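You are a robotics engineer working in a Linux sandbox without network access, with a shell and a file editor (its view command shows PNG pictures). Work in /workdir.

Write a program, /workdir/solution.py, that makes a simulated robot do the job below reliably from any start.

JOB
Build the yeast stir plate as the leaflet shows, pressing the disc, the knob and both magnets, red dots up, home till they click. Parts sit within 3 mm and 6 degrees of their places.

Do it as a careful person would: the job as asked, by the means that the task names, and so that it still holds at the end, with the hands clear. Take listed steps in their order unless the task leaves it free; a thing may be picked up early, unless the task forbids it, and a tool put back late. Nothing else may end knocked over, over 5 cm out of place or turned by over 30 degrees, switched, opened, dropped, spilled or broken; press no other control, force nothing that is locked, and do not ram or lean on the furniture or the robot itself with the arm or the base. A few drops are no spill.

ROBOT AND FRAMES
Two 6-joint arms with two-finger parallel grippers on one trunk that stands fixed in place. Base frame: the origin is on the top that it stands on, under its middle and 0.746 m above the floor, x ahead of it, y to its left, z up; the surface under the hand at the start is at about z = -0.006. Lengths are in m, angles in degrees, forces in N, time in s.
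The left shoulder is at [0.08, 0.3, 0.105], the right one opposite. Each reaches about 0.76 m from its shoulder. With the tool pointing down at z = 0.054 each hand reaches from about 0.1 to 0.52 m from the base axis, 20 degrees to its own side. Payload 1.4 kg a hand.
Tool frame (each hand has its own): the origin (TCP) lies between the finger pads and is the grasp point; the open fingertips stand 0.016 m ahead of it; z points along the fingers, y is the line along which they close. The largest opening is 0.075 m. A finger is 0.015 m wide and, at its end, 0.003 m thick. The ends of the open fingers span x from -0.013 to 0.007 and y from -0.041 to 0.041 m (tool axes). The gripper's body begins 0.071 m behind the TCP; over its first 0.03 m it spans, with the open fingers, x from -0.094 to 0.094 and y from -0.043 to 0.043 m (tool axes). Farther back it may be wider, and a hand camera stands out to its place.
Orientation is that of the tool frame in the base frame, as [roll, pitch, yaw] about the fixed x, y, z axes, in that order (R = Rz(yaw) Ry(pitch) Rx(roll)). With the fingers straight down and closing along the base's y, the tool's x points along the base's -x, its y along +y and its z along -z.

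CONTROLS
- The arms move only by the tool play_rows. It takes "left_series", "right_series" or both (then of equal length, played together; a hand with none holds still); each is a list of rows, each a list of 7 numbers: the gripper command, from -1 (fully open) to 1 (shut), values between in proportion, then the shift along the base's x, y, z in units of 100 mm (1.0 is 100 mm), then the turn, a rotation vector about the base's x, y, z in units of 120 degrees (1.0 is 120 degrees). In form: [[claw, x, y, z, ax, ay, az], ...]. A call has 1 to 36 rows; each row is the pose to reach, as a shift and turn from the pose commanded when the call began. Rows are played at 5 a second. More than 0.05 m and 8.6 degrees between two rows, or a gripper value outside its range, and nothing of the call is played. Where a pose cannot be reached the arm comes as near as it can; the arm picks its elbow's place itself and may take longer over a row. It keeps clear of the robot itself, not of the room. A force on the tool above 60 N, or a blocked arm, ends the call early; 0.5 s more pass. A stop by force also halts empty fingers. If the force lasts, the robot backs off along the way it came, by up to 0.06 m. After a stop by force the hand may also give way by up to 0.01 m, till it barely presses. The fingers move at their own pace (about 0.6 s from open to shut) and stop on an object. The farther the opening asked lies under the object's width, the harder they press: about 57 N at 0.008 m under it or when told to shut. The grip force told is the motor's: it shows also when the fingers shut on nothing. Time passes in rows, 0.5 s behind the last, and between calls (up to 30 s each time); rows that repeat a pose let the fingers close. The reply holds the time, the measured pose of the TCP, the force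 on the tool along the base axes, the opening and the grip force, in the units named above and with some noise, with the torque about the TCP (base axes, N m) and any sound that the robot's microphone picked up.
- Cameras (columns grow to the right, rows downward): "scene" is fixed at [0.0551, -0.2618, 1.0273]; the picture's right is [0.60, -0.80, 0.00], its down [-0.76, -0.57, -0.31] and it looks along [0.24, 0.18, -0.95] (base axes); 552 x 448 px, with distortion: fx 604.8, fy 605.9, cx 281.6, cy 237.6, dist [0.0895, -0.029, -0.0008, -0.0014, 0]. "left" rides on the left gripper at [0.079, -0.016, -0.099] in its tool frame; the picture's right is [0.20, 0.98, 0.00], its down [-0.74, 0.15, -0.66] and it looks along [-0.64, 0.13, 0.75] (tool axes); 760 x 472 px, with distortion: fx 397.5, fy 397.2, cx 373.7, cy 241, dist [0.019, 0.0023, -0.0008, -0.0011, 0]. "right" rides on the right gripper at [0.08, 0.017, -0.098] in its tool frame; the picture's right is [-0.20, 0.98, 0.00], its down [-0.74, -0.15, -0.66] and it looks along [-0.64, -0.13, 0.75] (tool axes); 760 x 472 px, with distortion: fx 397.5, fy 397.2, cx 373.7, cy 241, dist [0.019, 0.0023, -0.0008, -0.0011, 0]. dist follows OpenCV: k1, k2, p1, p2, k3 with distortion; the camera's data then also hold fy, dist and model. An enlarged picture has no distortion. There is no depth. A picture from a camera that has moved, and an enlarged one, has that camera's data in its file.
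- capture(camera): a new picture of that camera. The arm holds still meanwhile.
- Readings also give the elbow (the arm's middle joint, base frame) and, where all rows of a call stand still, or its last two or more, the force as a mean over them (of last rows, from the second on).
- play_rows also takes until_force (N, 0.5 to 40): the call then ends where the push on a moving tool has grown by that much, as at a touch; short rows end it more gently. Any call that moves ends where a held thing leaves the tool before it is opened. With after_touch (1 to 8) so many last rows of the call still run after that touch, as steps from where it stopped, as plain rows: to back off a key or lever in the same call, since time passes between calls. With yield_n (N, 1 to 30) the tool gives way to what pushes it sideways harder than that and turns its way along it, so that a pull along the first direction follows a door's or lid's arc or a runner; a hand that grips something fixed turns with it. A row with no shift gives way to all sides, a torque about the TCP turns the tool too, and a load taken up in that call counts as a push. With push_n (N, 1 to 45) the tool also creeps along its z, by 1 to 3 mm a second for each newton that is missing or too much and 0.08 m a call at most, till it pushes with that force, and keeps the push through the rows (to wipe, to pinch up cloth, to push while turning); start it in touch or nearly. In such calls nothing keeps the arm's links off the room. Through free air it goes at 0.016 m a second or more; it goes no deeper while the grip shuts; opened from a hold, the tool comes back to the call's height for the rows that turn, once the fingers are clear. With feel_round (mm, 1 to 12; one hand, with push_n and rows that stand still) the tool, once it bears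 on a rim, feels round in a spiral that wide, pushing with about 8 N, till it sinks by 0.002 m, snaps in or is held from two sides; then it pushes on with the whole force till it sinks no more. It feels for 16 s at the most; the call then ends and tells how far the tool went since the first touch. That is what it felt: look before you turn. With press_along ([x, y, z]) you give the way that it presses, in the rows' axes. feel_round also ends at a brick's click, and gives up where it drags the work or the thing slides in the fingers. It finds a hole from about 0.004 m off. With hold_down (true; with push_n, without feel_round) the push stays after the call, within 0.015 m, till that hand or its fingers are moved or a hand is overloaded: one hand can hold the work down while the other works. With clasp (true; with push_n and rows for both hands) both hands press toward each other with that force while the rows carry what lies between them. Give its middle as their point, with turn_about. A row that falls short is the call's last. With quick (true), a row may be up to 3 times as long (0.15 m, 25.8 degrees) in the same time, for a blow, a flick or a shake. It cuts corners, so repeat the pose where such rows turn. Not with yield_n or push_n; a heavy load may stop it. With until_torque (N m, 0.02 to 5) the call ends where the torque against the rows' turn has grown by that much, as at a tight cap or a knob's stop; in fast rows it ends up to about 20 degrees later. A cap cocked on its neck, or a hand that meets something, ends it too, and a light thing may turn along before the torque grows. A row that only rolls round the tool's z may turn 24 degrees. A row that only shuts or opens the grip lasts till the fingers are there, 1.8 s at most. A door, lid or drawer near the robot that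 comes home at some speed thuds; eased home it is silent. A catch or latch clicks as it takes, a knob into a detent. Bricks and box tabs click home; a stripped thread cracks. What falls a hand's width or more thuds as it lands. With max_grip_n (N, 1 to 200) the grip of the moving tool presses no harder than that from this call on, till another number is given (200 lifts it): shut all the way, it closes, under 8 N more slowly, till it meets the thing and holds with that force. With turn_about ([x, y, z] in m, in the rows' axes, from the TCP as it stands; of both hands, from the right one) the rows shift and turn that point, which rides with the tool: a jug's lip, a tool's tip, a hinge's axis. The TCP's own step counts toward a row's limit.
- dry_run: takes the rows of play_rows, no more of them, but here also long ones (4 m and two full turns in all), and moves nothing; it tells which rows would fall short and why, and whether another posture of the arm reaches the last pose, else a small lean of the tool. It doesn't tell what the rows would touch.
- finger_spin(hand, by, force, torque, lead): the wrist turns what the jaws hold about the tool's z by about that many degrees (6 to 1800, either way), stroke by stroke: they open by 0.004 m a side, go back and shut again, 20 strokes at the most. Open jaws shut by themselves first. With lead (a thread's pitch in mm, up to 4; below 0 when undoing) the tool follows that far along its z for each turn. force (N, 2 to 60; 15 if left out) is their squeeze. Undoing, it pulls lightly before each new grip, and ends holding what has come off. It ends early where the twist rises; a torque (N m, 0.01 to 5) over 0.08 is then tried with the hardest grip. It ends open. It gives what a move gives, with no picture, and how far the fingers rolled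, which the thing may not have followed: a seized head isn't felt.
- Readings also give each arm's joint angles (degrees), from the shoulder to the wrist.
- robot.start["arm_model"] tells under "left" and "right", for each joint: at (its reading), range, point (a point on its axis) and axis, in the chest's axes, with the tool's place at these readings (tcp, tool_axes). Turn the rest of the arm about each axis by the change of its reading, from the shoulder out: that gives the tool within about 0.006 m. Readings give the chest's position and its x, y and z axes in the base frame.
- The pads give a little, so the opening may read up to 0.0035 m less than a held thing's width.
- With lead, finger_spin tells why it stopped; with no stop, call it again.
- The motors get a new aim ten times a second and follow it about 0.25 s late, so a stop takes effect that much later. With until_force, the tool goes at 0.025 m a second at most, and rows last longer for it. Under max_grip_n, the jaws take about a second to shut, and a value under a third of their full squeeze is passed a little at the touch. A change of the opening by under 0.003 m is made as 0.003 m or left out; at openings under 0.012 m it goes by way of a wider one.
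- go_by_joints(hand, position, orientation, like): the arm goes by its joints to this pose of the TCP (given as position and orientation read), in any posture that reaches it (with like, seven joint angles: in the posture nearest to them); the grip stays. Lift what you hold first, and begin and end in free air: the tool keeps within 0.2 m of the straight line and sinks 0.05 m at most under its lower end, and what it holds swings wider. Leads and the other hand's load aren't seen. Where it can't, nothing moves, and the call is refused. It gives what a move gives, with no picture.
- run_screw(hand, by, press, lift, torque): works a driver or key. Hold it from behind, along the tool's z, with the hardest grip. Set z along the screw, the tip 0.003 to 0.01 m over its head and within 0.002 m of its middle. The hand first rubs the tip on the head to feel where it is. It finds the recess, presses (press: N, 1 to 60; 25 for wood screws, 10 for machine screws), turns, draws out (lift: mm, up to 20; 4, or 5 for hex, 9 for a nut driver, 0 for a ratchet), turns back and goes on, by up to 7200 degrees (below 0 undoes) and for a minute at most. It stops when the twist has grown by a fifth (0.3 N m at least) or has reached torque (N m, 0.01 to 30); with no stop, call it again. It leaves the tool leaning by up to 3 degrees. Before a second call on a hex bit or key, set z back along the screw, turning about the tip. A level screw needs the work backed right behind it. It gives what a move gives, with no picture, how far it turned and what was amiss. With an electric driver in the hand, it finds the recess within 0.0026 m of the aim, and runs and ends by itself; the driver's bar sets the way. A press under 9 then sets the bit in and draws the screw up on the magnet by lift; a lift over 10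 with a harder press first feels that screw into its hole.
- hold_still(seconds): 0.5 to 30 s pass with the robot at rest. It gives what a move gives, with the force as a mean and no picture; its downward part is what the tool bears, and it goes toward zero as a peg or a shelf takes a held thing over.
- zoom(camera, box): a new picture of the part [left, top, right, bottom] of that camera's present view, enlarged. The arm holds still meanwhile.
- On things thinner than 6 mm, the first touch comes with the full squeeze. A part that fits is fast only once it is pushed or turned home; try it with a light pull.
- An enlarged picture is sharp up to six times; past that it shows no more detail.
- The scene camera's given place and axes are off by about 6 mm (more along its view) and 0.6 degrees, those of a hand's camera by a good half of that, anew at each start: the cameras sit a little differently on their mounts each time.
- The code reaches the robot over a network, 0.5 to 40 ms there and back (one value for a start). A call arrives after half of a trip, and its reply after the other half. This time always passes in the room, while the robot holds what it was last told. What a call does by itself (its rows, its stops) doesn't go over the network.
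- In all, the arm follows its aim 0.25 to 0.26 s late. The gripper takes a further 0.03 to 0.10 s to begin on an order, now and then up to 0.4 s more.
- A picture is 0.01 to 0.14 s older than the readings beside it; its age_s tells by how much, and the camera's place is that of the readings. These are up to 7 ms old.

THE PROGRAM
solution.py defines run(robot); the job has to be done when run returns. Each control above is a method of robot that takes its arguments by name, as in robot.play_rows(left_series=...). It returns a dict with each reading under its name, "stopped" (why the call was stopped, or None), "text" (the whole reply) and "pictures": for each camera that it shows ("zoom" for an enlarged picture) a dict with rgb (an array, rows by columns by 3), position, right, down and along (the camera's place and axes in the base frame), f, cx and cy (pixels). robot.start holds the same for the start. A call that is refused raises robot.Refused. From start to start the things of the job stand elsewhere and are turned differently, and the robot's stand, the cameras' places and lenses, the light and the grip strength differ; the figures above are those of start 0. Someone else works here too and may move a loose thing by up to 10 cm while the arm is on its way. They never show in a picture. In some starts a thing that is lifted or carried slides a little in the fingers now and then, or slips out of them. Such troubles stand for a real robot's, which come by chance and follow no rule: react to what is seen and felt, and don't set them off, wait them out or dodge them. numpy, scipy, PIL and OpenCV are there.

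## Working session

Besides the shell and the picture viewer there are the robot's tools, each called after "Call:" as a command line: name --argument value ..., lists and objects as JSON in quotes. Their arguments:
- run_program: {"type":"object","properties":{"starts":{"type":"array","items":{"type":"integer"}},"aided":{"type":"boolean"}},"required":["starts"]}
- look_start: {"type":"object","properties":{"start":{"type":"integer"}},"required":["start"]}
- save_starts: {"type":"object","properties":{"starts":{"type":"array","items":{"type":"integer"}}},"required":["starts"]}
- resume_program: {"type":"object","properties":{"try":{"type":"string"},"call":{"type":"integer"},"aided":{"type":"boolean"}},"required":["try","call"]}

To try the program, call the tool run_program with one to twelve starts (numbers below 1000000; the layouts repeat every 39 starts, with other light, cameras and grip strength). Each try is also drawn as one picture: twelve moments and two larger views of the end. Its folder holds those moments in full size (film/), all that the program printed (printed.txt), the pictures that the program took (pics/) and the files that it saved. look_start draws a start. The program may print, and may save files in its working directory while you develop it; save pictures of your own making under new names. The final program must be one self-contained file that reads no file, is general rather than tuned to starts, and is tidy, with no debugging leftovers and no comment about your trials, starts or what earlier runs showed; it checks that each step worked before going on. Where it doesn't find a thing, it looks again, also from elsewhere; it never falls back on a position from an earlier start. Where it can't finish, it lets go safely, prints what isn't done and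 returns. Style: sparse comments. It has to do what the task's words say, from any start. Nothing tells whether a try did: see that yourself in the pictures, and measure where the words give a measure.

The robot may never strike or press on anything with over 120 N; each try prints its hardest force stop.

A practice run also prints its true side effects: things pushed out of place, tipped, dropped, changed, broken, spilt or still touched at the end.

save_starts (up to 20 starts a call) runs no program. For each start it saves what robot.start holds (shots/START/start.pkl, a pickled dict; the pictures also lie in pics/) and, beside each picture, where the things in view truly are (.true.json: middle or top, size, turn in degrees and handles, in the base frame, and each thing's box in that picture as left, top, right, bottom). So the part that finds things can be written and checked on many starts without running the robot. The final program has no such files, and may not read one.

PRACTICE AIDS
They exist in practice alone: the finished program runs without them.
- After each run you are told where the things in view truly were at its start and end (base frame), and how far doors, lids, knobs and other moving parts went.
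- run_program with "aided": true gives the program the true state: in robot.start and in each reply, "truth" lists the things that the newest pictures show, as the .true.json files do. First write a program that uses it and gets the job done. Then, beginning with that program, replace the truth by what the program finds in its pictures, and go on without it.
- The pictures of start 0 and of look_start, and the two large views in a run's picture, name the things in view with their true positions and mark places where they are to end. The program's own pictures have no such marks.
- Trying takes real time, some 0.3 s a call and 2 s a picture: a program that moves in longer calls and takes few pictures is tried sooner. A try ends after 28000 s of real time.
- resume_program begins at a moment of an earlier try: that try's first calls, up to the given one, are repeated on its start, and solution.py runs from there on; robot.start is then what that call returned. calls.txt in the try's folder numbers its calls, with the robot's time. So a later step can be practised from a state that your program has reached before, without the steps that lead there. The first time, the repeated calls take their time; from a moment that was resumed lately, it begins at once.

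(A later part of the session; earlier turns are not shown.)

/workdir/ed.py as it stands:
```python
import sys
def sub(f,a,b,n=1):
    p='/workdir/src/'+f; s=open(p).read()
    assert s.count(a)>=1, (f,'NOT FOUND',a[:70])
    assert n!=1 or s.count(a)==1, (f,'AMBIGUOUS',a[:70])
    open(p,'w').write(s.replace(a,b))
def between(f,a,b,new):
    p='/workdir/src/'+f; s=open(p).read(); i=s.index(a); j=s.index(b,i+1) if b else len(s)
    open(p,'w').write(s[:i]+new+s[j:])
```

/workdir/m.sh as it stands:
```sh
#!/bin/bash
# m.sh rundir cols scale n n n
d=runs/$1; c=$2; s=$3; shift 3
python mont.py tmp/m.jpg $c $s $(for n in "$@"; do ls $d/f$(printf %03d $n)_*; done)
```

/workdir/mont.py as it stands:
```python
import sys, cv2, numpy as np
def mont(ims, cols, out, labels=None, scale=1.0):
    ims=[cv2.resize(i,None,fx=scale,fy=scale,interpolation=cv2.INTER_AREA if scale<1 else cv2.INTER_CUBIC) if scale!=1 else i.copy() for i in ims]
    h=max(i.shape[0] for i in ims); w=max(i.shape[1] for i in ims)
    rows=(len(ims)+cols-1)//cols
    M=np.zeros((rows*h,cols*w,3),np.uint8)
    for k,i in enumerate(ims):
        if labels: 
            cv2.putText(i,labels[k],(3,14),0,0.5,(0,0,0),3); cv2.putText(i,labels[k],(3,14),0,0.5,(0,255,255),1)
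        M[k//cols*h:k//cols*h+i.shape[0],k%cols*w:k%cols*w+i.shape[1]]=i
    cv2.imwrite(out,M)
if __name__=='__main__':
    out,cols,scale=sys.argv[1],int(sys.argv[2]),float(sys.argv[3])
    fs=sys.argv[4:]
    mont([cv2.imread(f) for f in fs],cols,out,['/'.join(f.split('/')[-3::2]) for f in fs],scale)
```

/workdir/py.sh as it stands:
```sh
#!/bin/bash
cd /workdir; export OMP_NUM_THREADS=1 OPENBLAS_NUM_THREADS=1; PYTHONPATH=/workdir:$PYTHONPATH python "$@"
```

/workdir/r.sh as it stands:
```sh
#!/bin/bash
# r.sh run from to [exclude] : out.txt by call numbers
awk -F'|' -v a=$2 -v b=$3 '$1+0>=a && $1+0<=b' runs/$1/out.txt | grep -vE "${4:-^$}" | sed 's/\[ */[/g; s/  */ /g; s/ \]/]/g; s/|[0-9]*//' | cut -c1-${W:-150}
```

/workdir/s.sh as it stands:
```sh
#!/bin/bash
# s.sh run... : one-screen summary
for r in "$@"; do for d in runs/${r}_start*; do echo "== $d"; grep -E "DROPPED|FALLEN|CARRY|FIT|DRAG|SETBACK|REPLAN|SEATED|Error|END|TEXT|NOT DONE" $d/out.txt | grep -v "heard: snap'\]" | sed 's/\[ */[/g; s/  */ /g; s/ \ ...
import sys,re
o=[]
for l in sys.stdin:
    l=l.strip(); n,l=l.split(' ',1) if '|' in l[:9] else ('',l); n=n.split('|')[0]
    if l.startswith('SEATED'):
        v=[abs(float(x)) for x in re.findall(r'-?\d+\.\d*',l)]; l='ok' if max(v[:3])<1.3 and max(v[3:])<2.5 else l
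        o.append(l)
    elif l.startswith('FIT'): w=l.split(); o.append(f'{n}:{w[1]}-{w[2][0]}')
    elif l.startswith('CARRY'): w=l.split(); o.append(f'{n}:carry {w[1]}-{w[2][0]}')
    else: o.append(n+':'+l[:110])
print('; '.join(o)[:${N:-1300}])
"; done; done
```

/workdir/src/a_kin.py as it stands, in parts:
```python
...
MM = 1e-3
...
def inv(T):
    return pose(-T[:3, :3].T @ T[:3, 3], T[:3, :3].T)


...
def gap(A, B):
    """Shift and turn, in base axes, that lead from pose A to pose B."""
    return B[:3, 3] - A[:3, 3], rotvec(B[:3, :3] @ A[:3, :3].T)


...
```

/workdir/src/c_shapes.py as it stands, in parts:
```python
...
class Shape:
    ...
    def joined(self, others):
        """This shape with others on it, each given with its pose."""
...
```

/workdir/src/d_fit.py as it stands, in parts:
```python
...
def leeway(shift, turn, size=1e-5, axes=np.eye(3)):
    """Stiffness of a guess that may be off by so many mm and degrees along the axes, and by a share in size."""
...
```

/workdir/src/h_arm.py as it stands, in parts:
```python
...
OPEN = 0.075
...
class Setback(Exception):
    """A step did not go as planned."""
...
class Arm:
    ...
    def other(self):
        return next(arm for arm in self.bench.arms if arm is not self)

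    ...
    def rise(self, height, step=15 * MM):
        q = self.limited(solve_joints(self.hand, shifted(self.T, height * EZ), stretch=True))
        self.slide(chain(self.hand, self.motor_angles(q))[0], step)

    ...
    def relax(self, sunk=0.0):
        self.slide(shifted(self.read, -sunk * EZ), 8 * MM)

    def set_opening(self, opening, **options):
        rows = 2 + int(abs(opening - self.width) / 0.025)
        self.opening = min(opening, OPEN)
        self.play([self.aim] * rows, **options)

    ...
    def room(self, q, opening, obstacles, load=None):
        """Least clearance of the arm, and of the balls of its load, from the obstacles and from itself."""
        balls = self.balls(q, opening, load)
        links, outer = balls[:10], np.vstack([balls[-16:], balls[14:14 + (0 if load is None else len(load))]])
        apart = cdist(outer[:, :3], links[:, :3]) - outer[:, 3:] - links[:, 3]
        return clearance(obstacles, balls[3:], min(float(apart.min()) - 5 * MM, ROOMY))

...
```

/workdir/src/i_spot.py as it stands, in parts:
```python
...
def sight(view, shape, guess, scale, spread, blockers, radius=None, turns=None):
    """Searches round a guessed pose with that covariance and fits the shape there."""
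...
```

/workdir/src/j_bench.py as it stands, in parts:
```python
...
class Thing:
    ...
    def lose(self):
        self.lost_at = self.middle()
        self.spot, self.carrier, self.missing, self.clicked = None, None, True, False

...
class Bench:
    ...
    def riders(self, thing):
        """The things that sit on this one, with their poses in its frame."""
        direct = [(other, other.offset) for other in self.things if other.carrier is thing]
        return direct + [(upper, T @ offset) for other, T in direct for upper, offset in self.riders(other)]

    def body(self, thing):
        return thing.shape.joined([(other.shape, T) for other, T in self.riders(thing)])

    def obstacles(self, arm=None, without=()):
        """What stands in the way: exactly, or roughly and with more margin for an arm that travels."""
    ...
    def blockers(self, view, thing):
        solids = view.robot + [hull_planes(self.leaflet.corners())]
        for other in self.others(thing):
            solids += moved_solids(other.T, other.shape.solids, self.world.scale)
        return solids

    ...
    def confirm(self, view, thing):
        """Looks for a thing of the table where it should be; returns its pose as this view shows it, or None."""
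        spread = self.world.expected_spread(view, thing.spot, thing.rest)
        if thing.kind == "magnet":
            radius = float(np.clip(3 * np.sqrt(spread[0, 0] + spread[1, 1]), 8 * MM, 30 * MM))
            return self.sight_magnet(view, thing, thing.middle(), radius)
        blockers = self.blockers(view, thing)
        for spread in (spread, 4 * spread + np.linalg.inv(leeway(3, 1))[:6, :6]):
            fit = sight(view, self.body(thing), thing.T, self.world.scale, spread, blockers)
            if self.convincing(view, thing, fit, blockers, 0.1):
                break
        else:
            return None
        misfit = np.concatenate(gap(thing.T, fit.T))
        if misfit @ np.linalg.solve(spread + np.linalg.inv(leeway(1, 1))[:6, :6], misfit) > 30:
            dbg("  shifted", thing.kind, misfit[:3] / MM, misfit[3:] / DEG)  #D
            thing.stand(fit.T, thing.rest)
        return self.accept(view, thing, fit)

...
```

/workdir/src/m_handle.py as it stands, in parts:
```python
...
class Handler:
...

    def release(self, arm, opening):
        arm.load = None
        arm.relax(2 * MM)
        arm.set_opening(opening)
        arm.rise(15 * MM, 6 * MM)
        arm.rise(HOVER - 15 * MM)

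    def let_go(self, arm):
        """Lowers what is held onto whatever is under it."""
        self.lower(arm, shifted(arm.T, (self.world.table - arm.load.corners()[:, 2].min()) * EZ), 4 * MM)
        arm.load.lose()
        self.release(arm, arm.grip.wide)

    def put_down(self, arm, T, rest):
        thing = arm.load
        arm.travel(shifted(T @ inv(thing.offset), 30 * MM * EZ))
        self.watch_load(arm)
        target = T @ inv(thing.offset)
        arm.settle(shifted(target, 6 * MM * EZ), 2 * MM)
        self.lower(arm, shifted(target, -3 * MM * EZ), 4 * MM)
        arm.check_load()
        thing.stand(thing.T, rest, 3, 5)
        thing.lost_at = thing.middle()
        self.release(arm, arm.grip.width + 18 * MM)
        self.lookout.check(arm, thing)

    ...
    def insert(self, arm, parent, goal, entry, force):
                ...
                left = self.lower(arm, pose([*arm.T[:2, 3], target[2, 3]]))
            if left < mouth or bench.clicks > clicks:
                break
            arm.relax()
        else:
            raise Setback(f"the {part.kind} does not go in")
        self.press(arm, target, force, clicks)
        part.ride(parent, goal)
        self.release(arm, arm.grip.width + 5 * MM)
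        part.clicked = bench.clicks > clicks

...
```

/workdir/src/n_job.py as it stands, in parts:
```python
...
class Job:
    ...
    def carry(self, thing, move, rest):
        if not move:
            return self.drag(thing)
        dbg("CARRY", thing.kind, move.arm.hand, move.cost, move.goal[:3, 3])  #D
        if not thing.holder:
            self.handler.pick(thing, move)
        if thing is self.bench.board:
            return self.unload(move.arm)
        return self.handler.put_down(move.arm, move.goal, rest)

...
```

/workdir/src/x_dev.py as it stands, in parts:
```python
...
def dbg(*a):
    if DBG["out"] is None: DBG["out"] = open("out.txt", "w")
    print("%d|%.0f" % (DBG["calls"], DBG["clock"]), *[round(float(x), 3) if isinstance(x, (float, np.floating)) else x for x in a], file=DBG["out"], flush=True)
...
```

```bash
cd /workdir && sed -n 100,145p src/j_bench.py; ./s.sh 039 | cut -c1-700; ls runs/039_start43/pics | sed -n 1,3p; grep -n "FIT fan" runs/039_start43/out.txt
```

```text
        self.board.ride(self.block, IN_BLOCK)
        self.no_magnets, self.leaflet, self.leaflet_score = [], None, 0.0
        self.stand = Fixture(self.world, self.world.view("scene", robot.start["pictures"]["scene"]), UPRIGHT)
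        self.lenses = {source: View(robot.start["pictures"][source]) for source in ("scene", *HANDS)}
        self.palettes = {source: Palette() for source in ("zoom", *self.lenses)}

    def take(self, reply):
        self.reply = {**self.reply, **reply}
        heard = "".join(re.findall("heard.*", reply["text"]))
        self.clicks += len(re.findall("click|snap", heard)) - heard.count("pop")
        dbg_reply(reply)  #D
        return reply

    def riders(self, thing):
        """The things that sit on this one, with their poses in its frame."""
        direct = [(other, other.offset) for other in self.things if other.carrier is thing]
        return direct + [(upper, T @ offset) for other, T in direct for upper, offset in self.riders(other)]

    def body(self, thing):
        return thing.shape.joined([(other.shape, T) for other, T in self.riders(thing)])

    def obstacles(self, arm=None, without=()):
        """What stands in the way: exactly, or roughly and with more margin for an arm that travels."""
        rough = arm is not None
        found = stand_obstacles(self.stand.T)
        found += [Obstacle(self.leaflet.corners(), (30 if rough else 12) * MM), Obstacle(self.leaflet.wall(), 15 * MM)]
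        for thing in self.things:
            if thing.on_table and thing not in without:
                solids = None if rough else moved_solids(thing.T, thing.shape.solids, self.world.scale)
                found.append(Obstacle(thing.corners(), 4 * MM if rough else MM, solids))
        if rough:
            found.append(Obstacle(box_corners(-2, 2, -2, 2, -1, self.world.table), 20 * MM))
            found += [Obstacle(hull, 20 * MM) for hull in arm_hulls(arm.other.hand, arm.other.joints, arm.other.width)]
        return found

    # pictures

    def view(self, source, picture, enlarged=False):
        """A picture with the hulls of the robot and a mask of the pixels that they leave free."""
        view = self.world.view(source, picture)
        view.hulls, view.palette = [], self.palettes["zoom" if enlarged else source]
        for arm in self.arms:
            view.hulls += hand_hulls(arm.T, arm.width) if arm.hand == source else arm_hulls(arm.hand, arm.joints, arm.width)
        view.mask = open_mask(view, view.hulls)
        view.robot = [hull_planes(hull, 0.5 * MM) for hull in view.hulls]
        return view
== runs/039_start43
37:board-r; ok; 80:fan-r; 135:SETBACK the case is not where it was; 167:SETBACK the case is not where it was; ok; 223:SETBACK the case is not where it was; ok; 276:SETBACK the case is not where it was; ok; 329:SETBACK the case is not where it was; ok; ok; ok; 391:SETBACK the fan is not in its seat; 409:FALLEN fan 0.398 303.7 52.667 58.178; 450:FALLEN fan 0.486 220.443 79.285 9.548; 450:SETBACK no grip reaches the fan; 462:SETBACK no grip reaches the fan; 473:SETBACK no grip reaches the fan; 494:END cpu 198.913
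== runs/039_start44
37:board-r; ok; 77:fan-l; ok; 128:disc-r; ok; 177:carry magnet-l; 205:magnet-r; ok; 253:carry magnet-l; 283:carry magnet-r; 318:magnet-r; ok; 356:top-r; ok; 398:knob-r; ok; 455:END cpu 46.056
== runs/039_start45
37:board-r; ok; 85:fan-r; ok; 132:disc-r; ok; 184:carry magnet-l; 210:magnet-r; ok; 253:carry magnet-r; 283:carry magnet-r; 310:magnet-r; ok; 376:carry top-l; 409:top-r; ok; 479:DRAG knob right 9.062 [-0.12 0. 0.]; 517:SETBACK the knob is not where it was; 529:DRAG knob right 9.672 [-0.12 0.03 0.]; 568:SETBACK the knob is not where it was; 580:DRAG knob right 8.621 [-0.12 -0.03 0.]; 614:carry knob-r; 642:knob-r; ok; 704:END cpu 59.904
== runs/039_start49
37:board-r; ok; 88:carry fan-l; 115:fan-l; ok; 188:disc-l; ok; 233:carry magnet-l; 275:carry magnet-r; 305:magnet-r; ok; 369:carry magnet-r; 397:magnet-r; ok; 452:top-r; ok; 504:knob-r; ok; 567:END cpu 55.506
== runs/039_start54
37:board-l; ok; 112:fan-r; ok; 166:disc-l; ok; 226:carry magnet-l; 253:magnet-l; ok; 295:carry magnet-r; 328:carry magnet-r; 366:magnet-r; ok; 404:top-r; ok; 450:knob-r; ok; ok; 537:END cpu 48.025
== runs/039_start55
37:board-r; ok; 93:fan-r; ok; 148:disc-r; ok; 189:carry magnet-l; 221:carry magnet-r; 253:magnet-r; ok; 314:carry magnet-r; 318:REPLAN the magnet is not where it was; 320:carry magnet-r; 346:magnet-r; ok; 408:top-r; ok; 457:knob-r; ok; 518:END cpu 52.693
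== runs/039_start56
37:board-r; ok; 81:fan-r; ok; 143:disc-r; ok; 194:carry magnet-l; 195:TEXT ["left hand out of reach, approached as far as the arm can: row 8 (row 8: the arm would meet the robot's ; 195:SETBACK the robot itself is in the way; 207:carry magnet-l; 241:carry magnet-l; 268:magnet-r; ok; 341:REPLAN the magnet is not where it was; 361:carry magnet-l; 395:magnet-l; ok; 444:top-r; ok; 525:knob-r; ok; SEATED knob [0.02 -0.24 -1.3] [0.02 0.39 0.] True; 627:END cpu 57.397
== runs/039_start57
37:carry case-l; 77:board-l; SEATED board [-0.03 0.11 -1.56] [-0.43 0.32 -0.62] False; 134:fan-l; ok; 186:disc-l; ok; 252:carry magnet-r; 278:magnet-l; ok; 338:carry magnet-r; 365:magnet-l; 497:SETBACK the magnet does not go in; 509:magnet-l; ok; 549:DRAG top right 5.473 [-0.12 -0.03 0.]; 588:carry top-r; 618:top-l; 642:SETBACK the case is not clearly seen; 654:top-l; ok; 684:DRAG knob left 7.962 [-0.12 0.03 0.]; 718:carry knob-l; 747:knob-l; ok; 812:END cpu 61.072
== runs/039_start58
37:board-r; ok; 80:fan-r; ok; 142:disc-r; ok; 181:carry magnet-l; 208:magnet-r; ok; 264:carry magnet-l; 298:carry magnet-l; 332:magnet-r; ok; 391:top-r; ok; 429:knob-r; ok; ok; 504:END cpu 50.273
== runs/039_start80
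37:board-l; ok; 94:fan-r; ok; 145:disc-l; 153:SETBACK the disc is not where it was; 165:disc-l; ok; 219:carry magnet-l; 247:magnet-l; ok; 324:SETBACK the magnet is not to be found; 370:SETBACK the magnet is not to be found; 416:SETBACK the magnet is not to be found; 442:carry magnet-l; 444:TEXT ["left hand out of reach, approached as far as the arm can: row 14 (row 14: the arm would meet the robot'; 444:SETBACK the robot itself is in the way; 456:carry magnet-l; 481:carry magnet-l; 511:magnet-l; ok; 564:top-r; ok; 611:knob-r; ok; 661:END cpu 86.705
000_left.json
000_left.png
000_right.json
111:80|98 FIT fan right 1.183 12.0
```

```bash
cd /workdir && W=170 ./r.sh 039_start43 80 137 "  low|arrived"; sed -n 118,136p runs/039_start43/calls.txt | cut -c1-200; ls runs/039_start43/pics | grep -E "^1[3-6]" | grep png | tr '\n' ' '
```

```text
80 SEATED board [0.05 -0.02 0.09] [-0.03 0.38 -0.05] False
80 TRUTH board(-0.7,46.1 z6.2 yaw-180 tilt0)
80 fit f043 board 0.95 n137 0.649
80 FIT fan right 1.183 12.0
82 fit f044 fan 0.97 n267 0.954
82 pick fan [-0.62 -1.51 -0.42] [-0. -0. -0.17]
85 fit f045 fan 0.96 n263 1.0
85 pick fan [-0.43 -1.37 0.43] [-0. 0. -0.21]
90 width 57.8 58.052 [0.64 0.53 3.32]
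91 held f046 fan 0.61 n146 [-0.48 -0.17 3.43] [0.13 -0.18 0.2]
95 held f047 fan 0.94 n242 [0.01 -0.35 1.3] [2.53 -0.18 0.21]
96 fit f048 case 0.86 n256 1.0
99 held f049 fan 0.91 n232 [-0.02 0.32 -0.4] [0.13 -0. 0.08]
99 fit f050 case 0.84 n247 [0.97 -0.67 0.33]
99 line [0.79 -0.83 -24.93] [0.03 0.2 -0.17]
99 TRUTH fan(-0.8,0.8 z35.2 yaw-180 tilt0)
106 held f051 fan 0.94 n233 [0.05 0.08 0.5] [-0.03 -0.01 -0.]
106 fit f052 case 0.84 n251 [-0.49 0.09 0.44]
106 line [-0.36 0.28 -24.68] [-0.02 -0.22 0.12]
106 TRUTH fan(-1.2,-1.4 z35.2 yaw-180 tilt0)
127 press [0.62 -0.09 -0.5] [-0.6 0.1 11.]
133 fit f053 case 0.52 n336 1.0
133 fit f054 case 0.52 n339 1.0
134 fit f055 case 0.50 n326 1.0
134 fit f056 case 0.51 n330 1.0
135 register right
135 fit f057 case 0.51 n328 1.0
135 fit f058 case 0.51 n331 1.0
135 fit f059 knob 0.89 n122 1.0
135 fit f060 case 0.26 n195 1.0
135 state s=0.967 z=-3.5 case?(-6,-4,-1) top(-9,-6,-0) fan(-7,-4,-2) block(-7,-4,-0) board(-5,-2,179) disc(-6,-3,-1) knob(-7,-7,0) magnet(-7,-4,-4) magnet(-6,-6,1)
135 SETBACK the case is not where it was
118 132.1 s play_rows
119 133.0 s play_rows
120 133.9 s play_rows
121 134.9 s play_rows
122 135.8 s play_rows
123 136.8 s play_rows
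124 137.7 s play_rows
125 138.6 s play_rows
126 139.5 s play_rows
127 141.1 s play_rows
128 142.2 s play_rows
129 143.3 s play_rows
130 144.7 s play_rows
131 145.8 s play_rows
132 146.7 s play_rows
133 146.7 s zoom
134 147.5 s zoom
135 148.2 s capture
136 151.4 s play_rows
155_zoom.png 156_zoom.png 157_right.png 162_zoom.png 163_zoom.png 164_zoom.png 165_zoom.png 166_zoom.png 167_zoom.png 168_zoom.png 169_zoom.png 
```

```bash
cd /workdir && W=170 ./r.sh 039_start43 106 132 ; ls runs/039_start43/pics | grep -E "^1[0-5]" | grep png | tr '\n' ' '; ls runs/039_start43/film; python mont.py tmp/m.jpg 2 0.8 runs/039_start43/pics/155_zoom.png runs/039_start43/pics/157_right.png
```

```text
106 held f051 fan 0.94 n233 [0.05 0.08 0.5] [-0.03 -0.01 -0.]
106 fit f052 case 0.84 n251 [-0.49 0.09 0.44]
106 line [-0.36 0.28 -24.68] [-0.02 -0.22 0.12]
106 TRUTH fan(-1.2,-1.4 z35.2 yaw-180 tilt0)
107 low [0.66 -0.18 24.56] 0.962 [-0.2 0. -0.3]
108 low [0.86 0.13 24.24] 1.723 [-0.4 0.2 0.3]
109 low [0.09 0.02 22.86] 1.42 [-0.3 0.7 0.4]
110 low [0.29 0.22 22.66] 2.299 [-0.2 -0.4 0.1]
111 low [-0.21 -0.18 20.42] 1.141 [0.6 1.2 -0.1]
112 low [0.02 0.04 19.32] 1.122 [1.7 0.3 1.]
113 low [0.04 0.63 18.07] 0.948 [0. 0.4 -0.1]
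114 low [-0.25 0.23 16.89] 1.566 [-0.5 0. 0.9]
115 low [0.35 0.65 14.96] 1.443 [2.7 2.5 0.8]
116 low [-0.04 -0.15 12.3] 0.577 [-0.3 0.1 1.1]
117 low [0.46 0.27 10.44] 0.518 [-0.7 0.8 0.5]
118 low [0.37 0.08 8.13] 0.014 [-0.6 -0.8 0.1]
119 low [-0.2 0.08 6.43] 0.113 [0.4 -0.1 -0.1]
120 low [0.1 -0.01 4.05] 0.0 [0.2 0.3 0.6]
121 low [0.02 0.29 2.93] 0.68 [3.3 1.5 0.7]
122 low [0.11 -0.39 0.62] 0.177 [1.4 1.6 0.2]
123 low [0.03 0. 0.32] 1.676 [1.2 -0.4 1.8]
124 low [0.03 0. 0.12] 3.276 [-1.1 -0.5 1.9]
125 low [0.42 -0.09 0.02] 4.977 [-0.5 0.2 5.1]
126 low [0.52 -0.09 -0.08] 6.677 [0.5 0.3 5.4]
126 lowered [0.52 -0.09 -0.08] [0.5 0.3 5.4]
127 press [0.62 -0.09 -0.5] [-0.6 0.1 11.]
101_zoom.png 108_zoom.png 112_zoom.png 113_zoom.png 117_zoom.png 124_zoom.png 155_zoom.png 156_zoom.png 157_right.png 00_0s.png
01_12s.png
02_37s.png
03_75s.png
04_97s.png
05_124s.png
06_156s.png
07_199s.png
08_251s.png
09_354s.png
10_460s.png
11_558s.png
```

View /workdir/tmp/m.jpg

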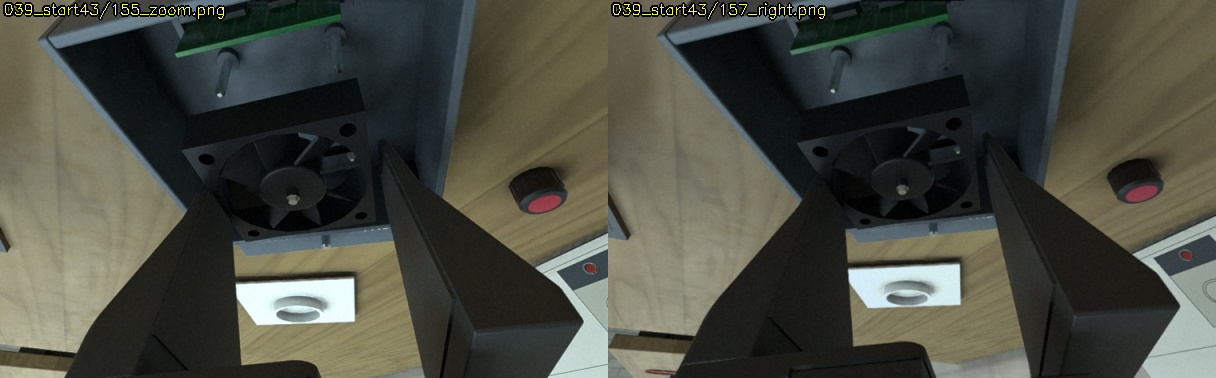

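```bash
cd /workdir && for d in runs/039_start* runs/037_start*; do echo -n "$d: "; grep -A14 -E "FIT fan" $d/out.txt | grep width | sed 's/  */ /g' | tr '\n' ';'; echo; done; cat runs/039_start43/printed.txt | head -20; ls runs/039_start43 | grep -v "^[fd][0-9]"
```

```text
runs/039_start43: 90|110 width 57.8 58.052 [0.64 0.53 3.32];
runs/039_start44: 88|116 width 56.0 57.339 [0.54 0.34 0.59];
runs/039_start45: 94|121 width 56.1 56.672 [ 0.56 -0.13 0.73];
runs/039_start49: 126|163 width 59.6 60.934 [-0.39 0.57 -0.36];
runs/039_start54: 122|153 width 60.1 60.915 [0.33 0.1 0.43];
runs/039_start55: 105|137 width 61.8 62.047 [ 0.19 0.46 -0.5 ];
runs/039_start56: 89|117 width 63.6 64.189 [-0.43 -0.31 0.19];
runs/039_start57: 144|162 width 62.0 62.894 [-0.04 0.57 0.78];
runs/039_start58: 89|117 width 56.3 57.058 [-0.06 -0.15 -0.08];
runs/039_start80: 104|140 width 56.0 56.594 [-0.29 -0.02 -0.51];
runs/037_start40: 107|129 width 59.2 59.996 [-0. -0.08 0.4 ];
runs/037_start43: 
runs/037_start44: 114|131 width 56.0 57.154 [ 0.1 0.3 -0.29];
runs/037_start46: 107|126 width 59.2 60.43 [-1.63 0.08 -1.05];
runs/037_start47: 130|151 width 61.2 62.07 [ 0.65 -0.64 0.24];
runs/037_start48: 141|176 width 54.6 55.193 [0.37 0.5 0.52];
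runs/037_start50: 122|137 width 60.3 61.048 [-0.15 -0.14 0.4 ];
runs/037_start51: 133|164 width 60.8 61.669 [ 0.24 -0.73 -0.58];
runs/037_start52: 105|122 width 55.7 56.692 [0.52 0.1 0.36];
runs/037_start53: 95|118 width 57.6 58.515 [-0.26 -0.17 0.27];
Not done: fan, disc, magnet, magnet, top, knob still to be put in (no grip reaches the fan).
calls.txt
film
film.png
out.txt
pics
printed.txt
solution.py
world.pkl
```

```bash
cd /workdir && ./m.sh 039_start43 4 0.8 45 46 47 51
```

```text
(no output)
```

View /workdir/tmp/m.jpg

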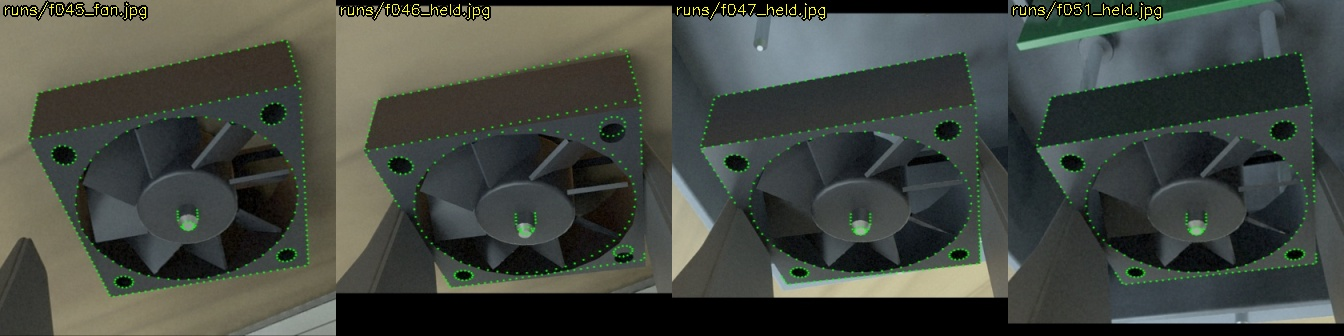

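```bash
cd /workdir && cat > tmp/e1.py <<'EOF'
from ed import *
sub('m_handle.py','''    def release(self, arm, opening):
        arm.load = None
        arm.relax(2 * MM)
        arm.set_opening(opening)
''','''    def release(self, arm):
        """Opens the fingers as far as there is room, and draws them off."""
        obstacles, arm.load = self.bench.obstacles(without=[arm.load]), None
        openings = np.minimum(arm.grip.width + np.array([18, 14, 10, 6]) * MM, OPEN)
        opening = next((wide for wide in openings if arm.room(arm.joints, wide, obstacles) > 0), openings[-1])
        arm.relax(2 * MM)
        for _ in range(2):
            if arm.width < opening - 2 * MM:
                arm.set_opening(opening)
''')
sub('m_handle.py','self.release(arm, arm.grip.wide)','self.release(arm)')
sub('m_handle.py','self.release(arm, arm.grip.width + 18 * MM)','self.release(arm)')
sub('m_handle.py','self.release(arm, arm.grip.width + 5 * MM)','self.release(arm)')
sub('m_handle.py','''        arm.rise(15 * MM, 6 * MM)
''','''        before = arm.T  #D
        arm.rise(15 * MM, 6 * MM)
        dbg("  released", (opening - arm.grip.width) / MM, (arm.width - opening) / MM, gap(before, arm.T)[0] @ before[:3, :3] / MM)  #D
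''')
sub('j_bench.py','''    def body(self, thing):
        return thing.shape.joined([(other.shape, T) for other, T in self.riders(thing)])
''','''    def body(self, thing, unchecked=True):
        return thing.shape.joined([(other.shape, T) for other, T in self.riders(thing) if unchecked or other.fitted])
''')
sub('j_bench.py','''        blockers = self.blockers(view, thing)
        for spread in (spread, 4 * spread + np.linalg.inv(leeway(3, 1))[:6, :6]):
            fit = sight(view, self.body(thing), thing.T, self.world.scale, spread, blockers)
''','''        blockers, wider = self.blockers(view, thing), 4 * spread + np.linalg.inv(leeway(3, 1))[:6, :6]
        for spread, unchecked in [(spread, True), (wider, True)] + [(spread, False)] * (thing is self.case):
            fit = sight(view, self.body(thing, unchecked), thing.T, self.world.scale, spread, blockers)
''')
sub('n_job.py','''        if not move:
            raise Setback(f"no grip reaches the {thing.kind}")
''','''        if not move:
            if thing.astray and not thing.holder:
                thing.lose()
            raise Setback(f"no grip reaches the {thing.kind}")
''')
EOF
./py.sh tmp/e1.py; W=170 ./r.sh 039_start80 140 166 "  low|arrived|fit f|^[0-9]* register" ; W=220 ./r.sh 039_start80 0 445 | grep -E "state|magnet f|SETBACK" | awk '{ if ($2=="state") {print $1, $(NF-1), $NF} else print }' | tr '\n' ';' | cut -c1-6000
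```

```text
145 SEATED fan [-0.35 0.01 0.37] [0.06 0.02 -0.07] False
145 TRUTH fan(-0.2,0.5 z10.6 yaw-180 tilt0)
145 FIT disc left 1.152 -0.0
148 pick disc [-3.36 -0.57 1.21] [0. 0. 0.06]
153 register left
153 state s=0.943 z=-1.6 case(-5,3,1) top(0,4,2) fan(-5,3,1) block(-8,8,2) board(-3,2,-179) disc?(15,-59,-1) knob(-0,9,0) magnet(-11,5,-179) magnet?(115,-531,-53)
153 SETBACK the disc is not where it was
165 register scene
165 magnet f072 [0.3 0.23] k 9 0.96 rival 0.83 lying 0.96 up 0.28
165 state s=0.943 z=-1.7 case(-5,3,1) top(0,4,2) fan(-5,3,1) block(-8,8,2) board(-3,2,-179) disc(-10,1,1) knob(0,9,-0) magnet(-11,5,180) magnet?(115,-531,-53)
165 FIT disc left 1.645 -0.0
15 magnet f007 [0.32 0.22] k 9 0.93 rival 0.86 lying 0.93 up 0.28;15 magnet(3,-0,177) magnet:-;18 magnet(3,-0,177) magnet:-;20 magnet(-6,4,178) magnet:-;22 magnet(-5,4,178) magnet:-;24 magnet f021 [0.42 -0.3] k 22 0.64 rival 0.12 lying 0.64 up 0.39;24 magnet(-7,4,178) magnet(114,-531,-53);29 magnet f025 [0.31 0.22] k 9 0.86 rival 0.84 lying 0.86 up 0.34;29 magnet(-7,4,178) magnet(114,-531,-53);31 magnet f028 [0.42 -0.31] k 36 0.36 rival 0.12 lying 0.15 up 0.36;31 magnet(-7,4,177) magnet?(112,-530,-53);33 magnet(-7,5,177) magnet?(112,-530,-53);35 magnet f035 [0.31 0.23] k 10 0.95 rival 0.76 lying 0.95 up 0.36;35 magnet(-7,5,-180) magnet?(113,-529,-53);153 magnet(-11,5,-179) magnet?(115,-531,-53);153 SETBACK the disc is not where it was;165 magnet f072 [0.3 0.23] k 9 0.96 rival 0.83 lying 0.96 up 0.28;165 magnet(-11,5,180) magnet?(115,-531,-53);217 magnet f085 [0.3 0.22] k 8 0.92 rival 0.87 lying 0.92 up 0.28;219 magnet f089 [0.3 0.23] k 27 0.90 rival 0.67 lying 0.90 up 0.25;221 magnet f091 [0.3 0.23] k 27 0.98 rival 0.39 lying 0.98 up 0.40;224 magnet f094 [0.3 0.23] k 27 0.98 rival 0.28 lying 0.98 up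 0.32;247 magnet f099 [0.29 0.22] k 36 0.98 rival 0.19 lying 0.20 up 0.98;249 magnet f102 [0.29 0.22] k 36 0.94 rival 0.15 lying 0.23 up 0.94;252 magnet f105 [0.29 0.22] k 36 0.93 rival 0.15 lying 0.27 up 0.93;299 magnet(-6,2,3) magnet?(226,-269,-96);301 magnet(-6,2,3) magnet?(226,-269,-96);303 magnet(-6,2,3) magnet?(227,-271,-96);305 magnet(-6,2,3) magnet?(225,-269,-96);307 magnet(-6,2,3) magnet?(225,-269,-96);309 magnet(-6,2,3) magnet?(225,-269,-96);311 magnet(-6,2,3) magnet?(225,-269,-96);314 magnet(-6,2,3) magnet?(225,-269,-96);316 magnet(-6,2,3) magnet?(225,-269,-96);318 magnet(-6,2,3) magnet?(225,-269,-96);320 magnet(-6,2,3) magnet?(225,-269,-96);322 magnet(-6,2,3) magnet?(224,-268,-96);324 magnet(-6,3,3) magnet?(223,-268,-96);324 SETBACK the magnet is not to be found;336 magnet(-6,3,3) magnet?(224,-268,-96);345 magnet(-6,3,3) magnet?(224,-268,-96);347 magnet(-6,3,3) magnet?(224,-268,-96);349 magnet(-6,3,3) magnet?(224,-269,-96);351 magnet(-6,3,3) magnet?(223,-267,-96);353 magnet(-6,3,3) magnet?(223,-267,-96);355 magnet(-6,3,3) magnet?(223,-267,-96);357 magnet(-6,3,3) magnet?(223,-267,-96);360 magnet(-6,3,3) magnet?(223,-267,-96);362 magnet(-6,3,3) magnet?(223,-267,-96);364 magnet(-6,3,3) magnet?(223,-267,-96);366 magnet(-6,3,3) magnet?(223,-267,-96);368 magnet(-6,3,3) magnet?(223,-267,-96);370 magnet(-6,3,3) magnet?(223,-267,-96);370 SETBACK the magnet is not to be found;382 magnet(-6,3,3) magnet?(223,-267,-96);391 magnet(-6,3,3) magnet?(223,-267,-96);393 magnet(-6,3,3) magnet?(223,-267,-96);395 magnet(-7,3,3) magnet?(223,-268,-96);397 magnet(-6,3,3) magnet?(223,-267,-96);399 magnet(-6,3,3) magnet?(223,-267,-96);401 magnet(-6,3,3) magnet?(223,-267,-96);403 magnet(-6,3,3) magnet?(223,-267,-96);406 magnet(-6,3,3) magnet?(223,-267,-96);408 magnet(-6,3,3) magnet?(223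,-267,-96);410 magnet(-6,3,3) magnet?(223,-267,-96);412 magnet(-7,3,3) magnet?(223,-267,-96);414 magnet(-7,3,3) magnet?(222,-266,-96);416 magnet(-7,3,3) magnet?(222,-266,-96);416 SETBACK the magnet is not to be found;428 magnet(-7,3,3) magnet?(222,-266,-96);437 magnet f176 [0.1 0.2] k 19 0.93 rival 0.89 lying 0.93 up 0.27;437 magnet(-7,3,3) magnet(-12,0,0);439 magnet f177 [0.1 0.2] k 19 0.95 rival 0.90 lying 0.95 up 0.26;442 magnet f180 [0.1 0.2] k 19 0.88 rival 0.49 lying 0.88 up 0.28;444 SETBACK the robot itself is in the way;
```

```bash
cd /workdir && ls runs/039_start80/pics | grep -E "_(left|scene).png" | tr '\n' ' '; grep -n capture runs/039_start80/calls.txt | awk '{print $1}' | cut -d: -f2 | tr '\n' ' '; cat src/i_spot.py | sed -n 1,120p
```

```text
000_left.png 000_scene.png 004_scene.png 017_scene.png 018_scene.png 021_left.png 023_left.png 026_left.png 028_left.png 178_left.png 337_left.png 339_left.png 341_left.png 343_left.png 345_left.png 347_left.png 385_left.png 387_left.png 389_left.png 391_left.png 393_left.png 395_left.png 433_left.png 435_left.png 437_left.png 439_left.png 441_left.png 443_left.png 3 15 16 18 20 22 24 29 31 33 35 153 301 303 305 307 309 311 314 316 318 320 322 324 347 349 351 353 355 357 360 362 364 366 368 370 393 395 397 399 401 403 406 408 410 412 414 416 

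# ----------------------------------------------------- spotting the things

def stitched(tiles):
    """Joins enlarged pictures of one camera into one."""
    f = float(np.mean([tile["f"] for tile in tiles]))
    spans = np.array([(np.array([(0, 0), tile["rgb"].shape[1::-1]]) - (tile["cx"], tile["cy"])) * f / tile["f"]
                      for tile in tiles])
    origin = spans[:, 0].min(0)
    size = tuple(int(v) for v in spans[:, 1].max(0) - origin)
    total = np.zeros((size[1], size[0], 4), np.float32)
    for tile, span in zip(tiles, spans - origin):
        k, (low, high) = f / tile["f"], span.astype(int)
        weight = np.minimum.outer(*(np.minimum(np.arange(n) + 1, n - np.arange(n)) for n in tile["rgb"].shape[:2]))
        layer = np.dstack([tile["rgb"], weight > 0]) * weight[..., None].astype(np.float32)
        part = total[low[1]:high[1] + 1, low[0]:high[0] + 1]
        part += cv2.warpAffine(layer, np.column_stack([k * np.eye(2), span[0] - low + (k - 1) / 2]), part.shape[1::-1])
    total /= np.maximum(total[..., 3:], 1e-3)
    return {**tiles[0], "rgb": cv2.convertScaleAbs(total)[..., :3], "f": f, "cx": -origin[0], "cy": -origin[1]}


def log_colours(rgb):
    """Red and blue against green, and lightness."""
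    tone = np.log(rgb.astype(np.float32) + 8)
    return np.stack([tone[..., 0] - tone[..., 1], tone[..., 2] - tone[..., 1], tone.mean(-1)], -1)


def ramp(x, zero, one):
    return np.clip((x - zero) / (one - zero), 0, 1).astype(np.float32)


def sample(image, uv):
    return cv2.remap(image, uv.astype(np.float32), None, cv2.INTER_LINEAR)


def table_grid(step, z):
    x, y = np.meshgrid(np.arange(0.02, 0.9, step), np.arange(-0.7, 0.7, step), indexing="ij")
    return np.stack([x, y, np.full_like(x, z)], -1)


class Palette:
    """What paper and the table's wood look like in one camera."""

    def __init__(self):
        self.paper, self.wood, self.paper_seen = np.array([0.06, -0.11]), None, 2000

    def learn(self, view, mask, leaflet, table):
        printed = 1 - open_mask(view, [leaflet])
        paper = log_colours(view.rgb[cv2.erode(mask & printed, np.ones((25, 25))) > 0])
        if len(paper) > self.paper_seen:
            self.paper_seen = len(paper)
            self.paper = np.median(paper[paper[:, 2] >= np.median(paper[:, 2]), :2], axis=0)
        points = table_grid(0.01, table)[5:50, 25:-25]
        uv = view.project(points)
        bare = (sample(mask & (1 - printed), uv) > 0) & ((points - view.T[:3, 3]) @ view.T[:3, 2] > 0.05)
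        if bare.sum() > 150:
            wood = log_colours(sample(view.rgb, uv)[bare])
            warmth = wood[:, 0] - wood[:, 1]
            self.wood = np.median(wood[warmth >= np.percentile(warmth, 35)], axis=0)

    def cues(self, view):
        """A function that tells for pixels how much they look like each of the kit's colours, from 0 to 1."""
        smooth, size, wood = cv2.GaussianBlur(view.rgb, (0, 0), 1), view.size, self.wood
        if wood is None:
            wood = np.array([*(self.paper + [0.22, -0.35]), np.median(log_colours(smooth[::4, ::4])[..., 2])])
        paper, wood_tint = self.paper.astype(np.float32), wood[:2] - self.paper

        def at(uv):
            colours = log_colours(sample(smooth, np.clip(uv, 0, size - 1)))
            tint = colours[..., :2] - paper
            red, blue, light = tint[..., 0], tint[..., 1], colours[..., 2] - wood[2]
            green = ramp(red, -0.03, -0.15) * ramp(blue, -0.1, -0.22)
            grey = ramp(tint @ wood_tint / max(wood_tint @ wood_tint, 0.03), 0.72, 0.42) * (1 - green)
            redness = red + 0.4 * blue
            return {"green": green, "grey": grey, "slate": grey * ramp(light, 0.5, 0.3), "white": grey * ramp(light, -0.1, 0.2),
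                    "black": ramp(light, -0.25, -0.55) * (1 - green), "red": ramp(redness, 0.4, 0.6), "redness": redness,
                    "orange": ramp(red - wood_tint[0], 0.08, 0.18) * ramp(red - blue, 0.55, 0.75),
                    "glint": np.maximum(grey, ramp(redness, 0.4, 0.6))}

        return at


def blobs(view, cue, mask, z, core, ring, fill):
    """Places at the height z where a colour fills a disc and keeps out of a ring round it; radii in mm."""
    step = np.clip(core / 5, 2, 8)
    points = table_grid(step * MM, z)
    uv, rays = view.project(points), points - view.T[:3, 3]
    valid = sample(mask, uv) * (rays @ view.T[:3, 2] > 0.05) * (unit(rays)[..., 2] < -0.2).astype(np.float32)
    shown = np.vstack([cue(rows) for rows in np.array_split(uv, 8)]) * valid
    reach = int(ring[1] / step) + 1
    radius = step * np.hypot(*np.mgrid[-reach:reach + 1, -reach:reach + 1])
    disc, band = (kernel / kernel.sum() for kernel in (radius <= core, (radius >= ring[0]) & (radius <= ring[1])))
    inside = cv2.filter2D(shown, -1, disc) / np.maximum(cv2.filter2D(valid, -1, disc), 0.7) / fill
    around = cv2.filter2D(1.5 * shown / fill + 0.5 * (1 - valid), -1, band)
    score = cv2.GaussianBlur(inside - around, (0, 0), 0.4 * core / step)
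    found = []
    while len(found) < 6 and score.max() > 0.15:
        peak = np.unravel_index(score.argmax(), score.shape)
        found.append((float(score[peak]), points[peak]))
        score[np.linalg.norm(points - points[peak], axis=2) < ring[0] * MM] = 0
    return found


def sight(view, shape, guess, scale, spread, blockers, radius=None, turns=None):
    """Searches round a guessed pose with that covariance and fits the shape there."""
    ray = guess[:3, 3] - view.T[:3, 3]
    across = unit(np.cross(ray, view.T[:3, 1]))
    axes = np.column_stack([across, np.cross(unit(ray), across), unit(ray)])
    doubts = np.sqrt(np.diag(axes.T @ spread[:3, :3] @ axes))
    size = np.ptp(shape.corners, axis=0).max()
    radius = radius or float(np.clip(3 * doubts[:2].max(), 5 * MM, 60 * MM))
    grid = max(radius / 9, 1.5 * MM, size / 40 if turns is not None else 0)
    depth_step = 2.5 * norm(ray) * grid / size
    depths = min(int(2 * min(doubts[2], np.sqrt(spread[2, 2]) / max(-axes[2, 2], 0.3)) / depth_step + 0.5), 3)
    shifts = level_shifts(radius, grid, np.arange(-depths, depths + 1) * depth_step) @ axes.T
    if turns is None:
        turn_step = 3 * grid / size
        count = min(int(2.5 * np.sqrt(spread[5, 5]) / turn_step + 0.5), 5)
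        turns = np.arange(-count, count + 1) * turn_step
```

```bash
cd /workdir && ls runs/039_start80/pics | grep png | tail -5; python mont.py tmp/m.jpg 3 0.6 runs/039_start80/pics/{018_scene,337_left,339_left,341_left,343_left,345_left}.png; sed -n 120,212p src/i_spot.py
```

```text
706_zoom.png
707_zoom.png
708_zoom.png
709_zoom.png
710_zoom.png
        turns = np.arange(-count, count + 1) * turn_step
    poses = [pose(guess[:3, 3], rot(EZ * turn) @ guess[:3, :3]) for turn in turns]
    stiffness = leeway(1000, 180)
    stiffness[:6, :6] += np.linalg.inv(spread) / 2
    best = Fit(guess, scale)
    for k, start in enumerate([guess] + search_shape(view, shape, poses, scale, shifts, grid, blockers)):
        reaches = (1.5 * grid / MM, grid / MM, 1.5, 1) if grid > 2 * MM else (2.5, 1.5, 1)
        fit = fit_shape([view], shape, start, scale, stiffness, blockers, reaches, guess)
        if fit.score > best.score + 0.015 * (k > 0) and fit.count > 0.7 * best.count:
            best = fit
    return best


def painted_share(view, cue, shape, points, fit, blockers):
    """How many of these points of the shape, where they are in sight, have that colour."""
    points = points[~hidden(shape.solids, points, apply(inv(fit.T), view.T[:3, 3]) / fit.scale)]
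    points = apply(fit.T, points * fit.scale)
    uv = view.project(points)
    uv = uv[view.inside(uv) & ~hidden(list(blockers), points, view.T[:3, 3])]
    return float(cue(uv[None]).mean()) if len(uv) > 2 else 0.0


def magnet_looks(view, T, scale, uv):
    """For each pixel, whether a magnet there mirrors the room (not the table) and whether it shows its dot."""
    back = inv(T)
    eye, up = apply(back, view.T[:3, 3]) / scale, back[:3, 2]
    rays = unit(view.local_rays(uv) @ (back @ view.T)[:3, :3].T)
    a, b = (rays[..., :2] ** 2).sum(-1) + 1e-12, rays[..., :2] @ eye[:2]
    root = b * b - a * (eye[:2] @ eye[:2] - MAGNET_RADIUS ** 2)
    hit = eye + rays * ((-b - np.sqrt(np.maximum(root, 0))) / a)[..., None]
    normal = unit(hit * [1, 1, 0])
    mirrored = (rays - 2 * (rays * normal).sum(-1, keepdims=True) * normal) @ up
    grey = (root > 0) * (np.abs(hit[..., 2] - MAGNET_HEIGHT / 2) < 7.2 * MM) * np.maximum(ramp(mirrored, -0.15, 0.15), 0.3)
    end = MAGNET_HEIGHT * (eye[2] > 0)
    on_end = np.linalg.norm(eye[:2] + rays[..., :2] * ((end - eye[2]) / (rays[..., 2:] + 1e-12)), axis=-1)
    dot = (on_end < DOT_RADIUS) & (eye[2] > MAGNET_HEIGHT)
    if abs(up[2]) > 0.7:
        grey = np.maximum(grey, (on_end < MAGNET_RADIUS) & ~dot)
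    return np.stack([grey, dot], -1).astype(np.float32)


def match_magnet(view, cues, mask, poses, scale, radius, weights=(1, 2)):
    """Matches each pose near its place; returns scores, and the rays to where the magnet's middle is seen."""
    middles = [apply(T, EZ * scale * MAGNET_HEIGHT / 2) for T in poses]
    cell = max(radius / 50, 0.25 * MM)
    pitch = view.focal[0] * cell / ((middles[0] - view.T[:3, 3]) @ view.T[:3, 2])
    inner, outer = int(13 * MM / cell), int((13 * MM + radius) / cell)
    centre = view.project(middles[0])
    patch, area = (pitch * np.mgrid[-n:n + 1, -n:n + 1][::-1].transpose(1, 2, 0) for n in (inner, outer))
    valid, colours = sample(mask, centre + area).astype(np.float32), cues(centre + area)
    redness = colours["redness"] * valid
    peak = max(float(cv2.blur(redness, (5, 5)).max()), 0.55)
    level = (peak + min(float(np.percentile(redness, 85)), peak - 0.2)) / 2
    red = ramp(redness, level - 0.06, level + 0.06)
    seen = np.dstack([colours["grey"] * (1 - red), red])
    weight = valid[..., None] * np.float32(weights)
    window = np.dstack([np.linalg.norm(patch, axis=2) <= pitch * inner] * 2).astype(np.float32)
    present = cv2.matchTemplate(seen * seen * weight, window, cv2.TM_CCORR)
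    results = []
    for T, middle in zip(poses, middles):
        looks = cv2.GaussianBlur(magnet_looks(view, T, scale, view.project(middle) + patch), (0, 0), 0.8)
        shared = cv2.matchTemplate(seen * weight, looks, cv2.TM_CCORR)
        expected = cv2.matchTemplate(weight, looks * looks, cv2.TM_CCORR)
        score = cv2.GaussianBlur(2 * shared / (expected + present + 6 * (MM / cell) ** 2), (0, 0), 0.7)
        _, top, _, (u, v) = cv2.minMaxLoc(score)
        near = np.maximum(score - 0.97 * top, 0) * (np.hypot(*(np.indices(score.shape) - np.array([v, u])[:, None, None])) < 6)
        v, u = ndimage.center_of_mass(near) if near.sum() > 0 else (v, u)
        uv = centre + pitch * (np.array([u, v]) - outer + inner)
        results.append((top, unit(view.T[:3, :3] @ view.local_rays(uv))))
    return results


def sight_anyhow(views, shape, point, scale, turns, blockers):
    """Searches near the point for a shape that may lie in any way, and fits it to all the views."""
    middle = pose((shape.corners.max(0) + shape.corners.min(0)) * scale / 2)
    slants = [slope * rot(EZ * 2 * np.pi * k / n) @ EX
              for slope in np.radians(np.arange(0, 91, 15)) for n in [int(23 * np.sin(slope)) + 1] for k in range(n)]
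    poses = [pose(point + height * EZ, rot(slant) @ rot(EZ * turn)) @ inv(middle)
             for height in (0, 22 * MM) for slant in slants for turn in turns]
    grid = max(np.ptp(shape.corners, axis=0).max() / 15, 3 * MM)

    def best_fits(starts, reaches):
        fits = [fit_shape(views, shape, T, scale, leeway(20, 20), blockers, reaches) for T in starts]
        return sorted(fits, key=lambda fit: -fit.count * fit.score ** 2)

    starts = poses[:1]
    for view, other in zip(views, views[1:] + views):
        for T in search_shape(view, shape, poses, scale, level_shifts(55 * MM, grid), grid, best=30):
            ray = T[:3, 3] - view.T[:3, 3]
            starts += search_shape(other, shape, [T], scale, np.arange(-30, 41, 3)[:, None] * MM * ray / ray[2], grid, best=1)
    rough = best_fits(starts, (2 * grid / MM, grid / MM, 2))[:6]
    overturned = middle @ spin(np.pi, EX) @ inv(middle)
    return best_fits([fit.T @ side for fit in rough for side in (np.eye(4), overturned)], (6, 3, 2, 1))[0]
```

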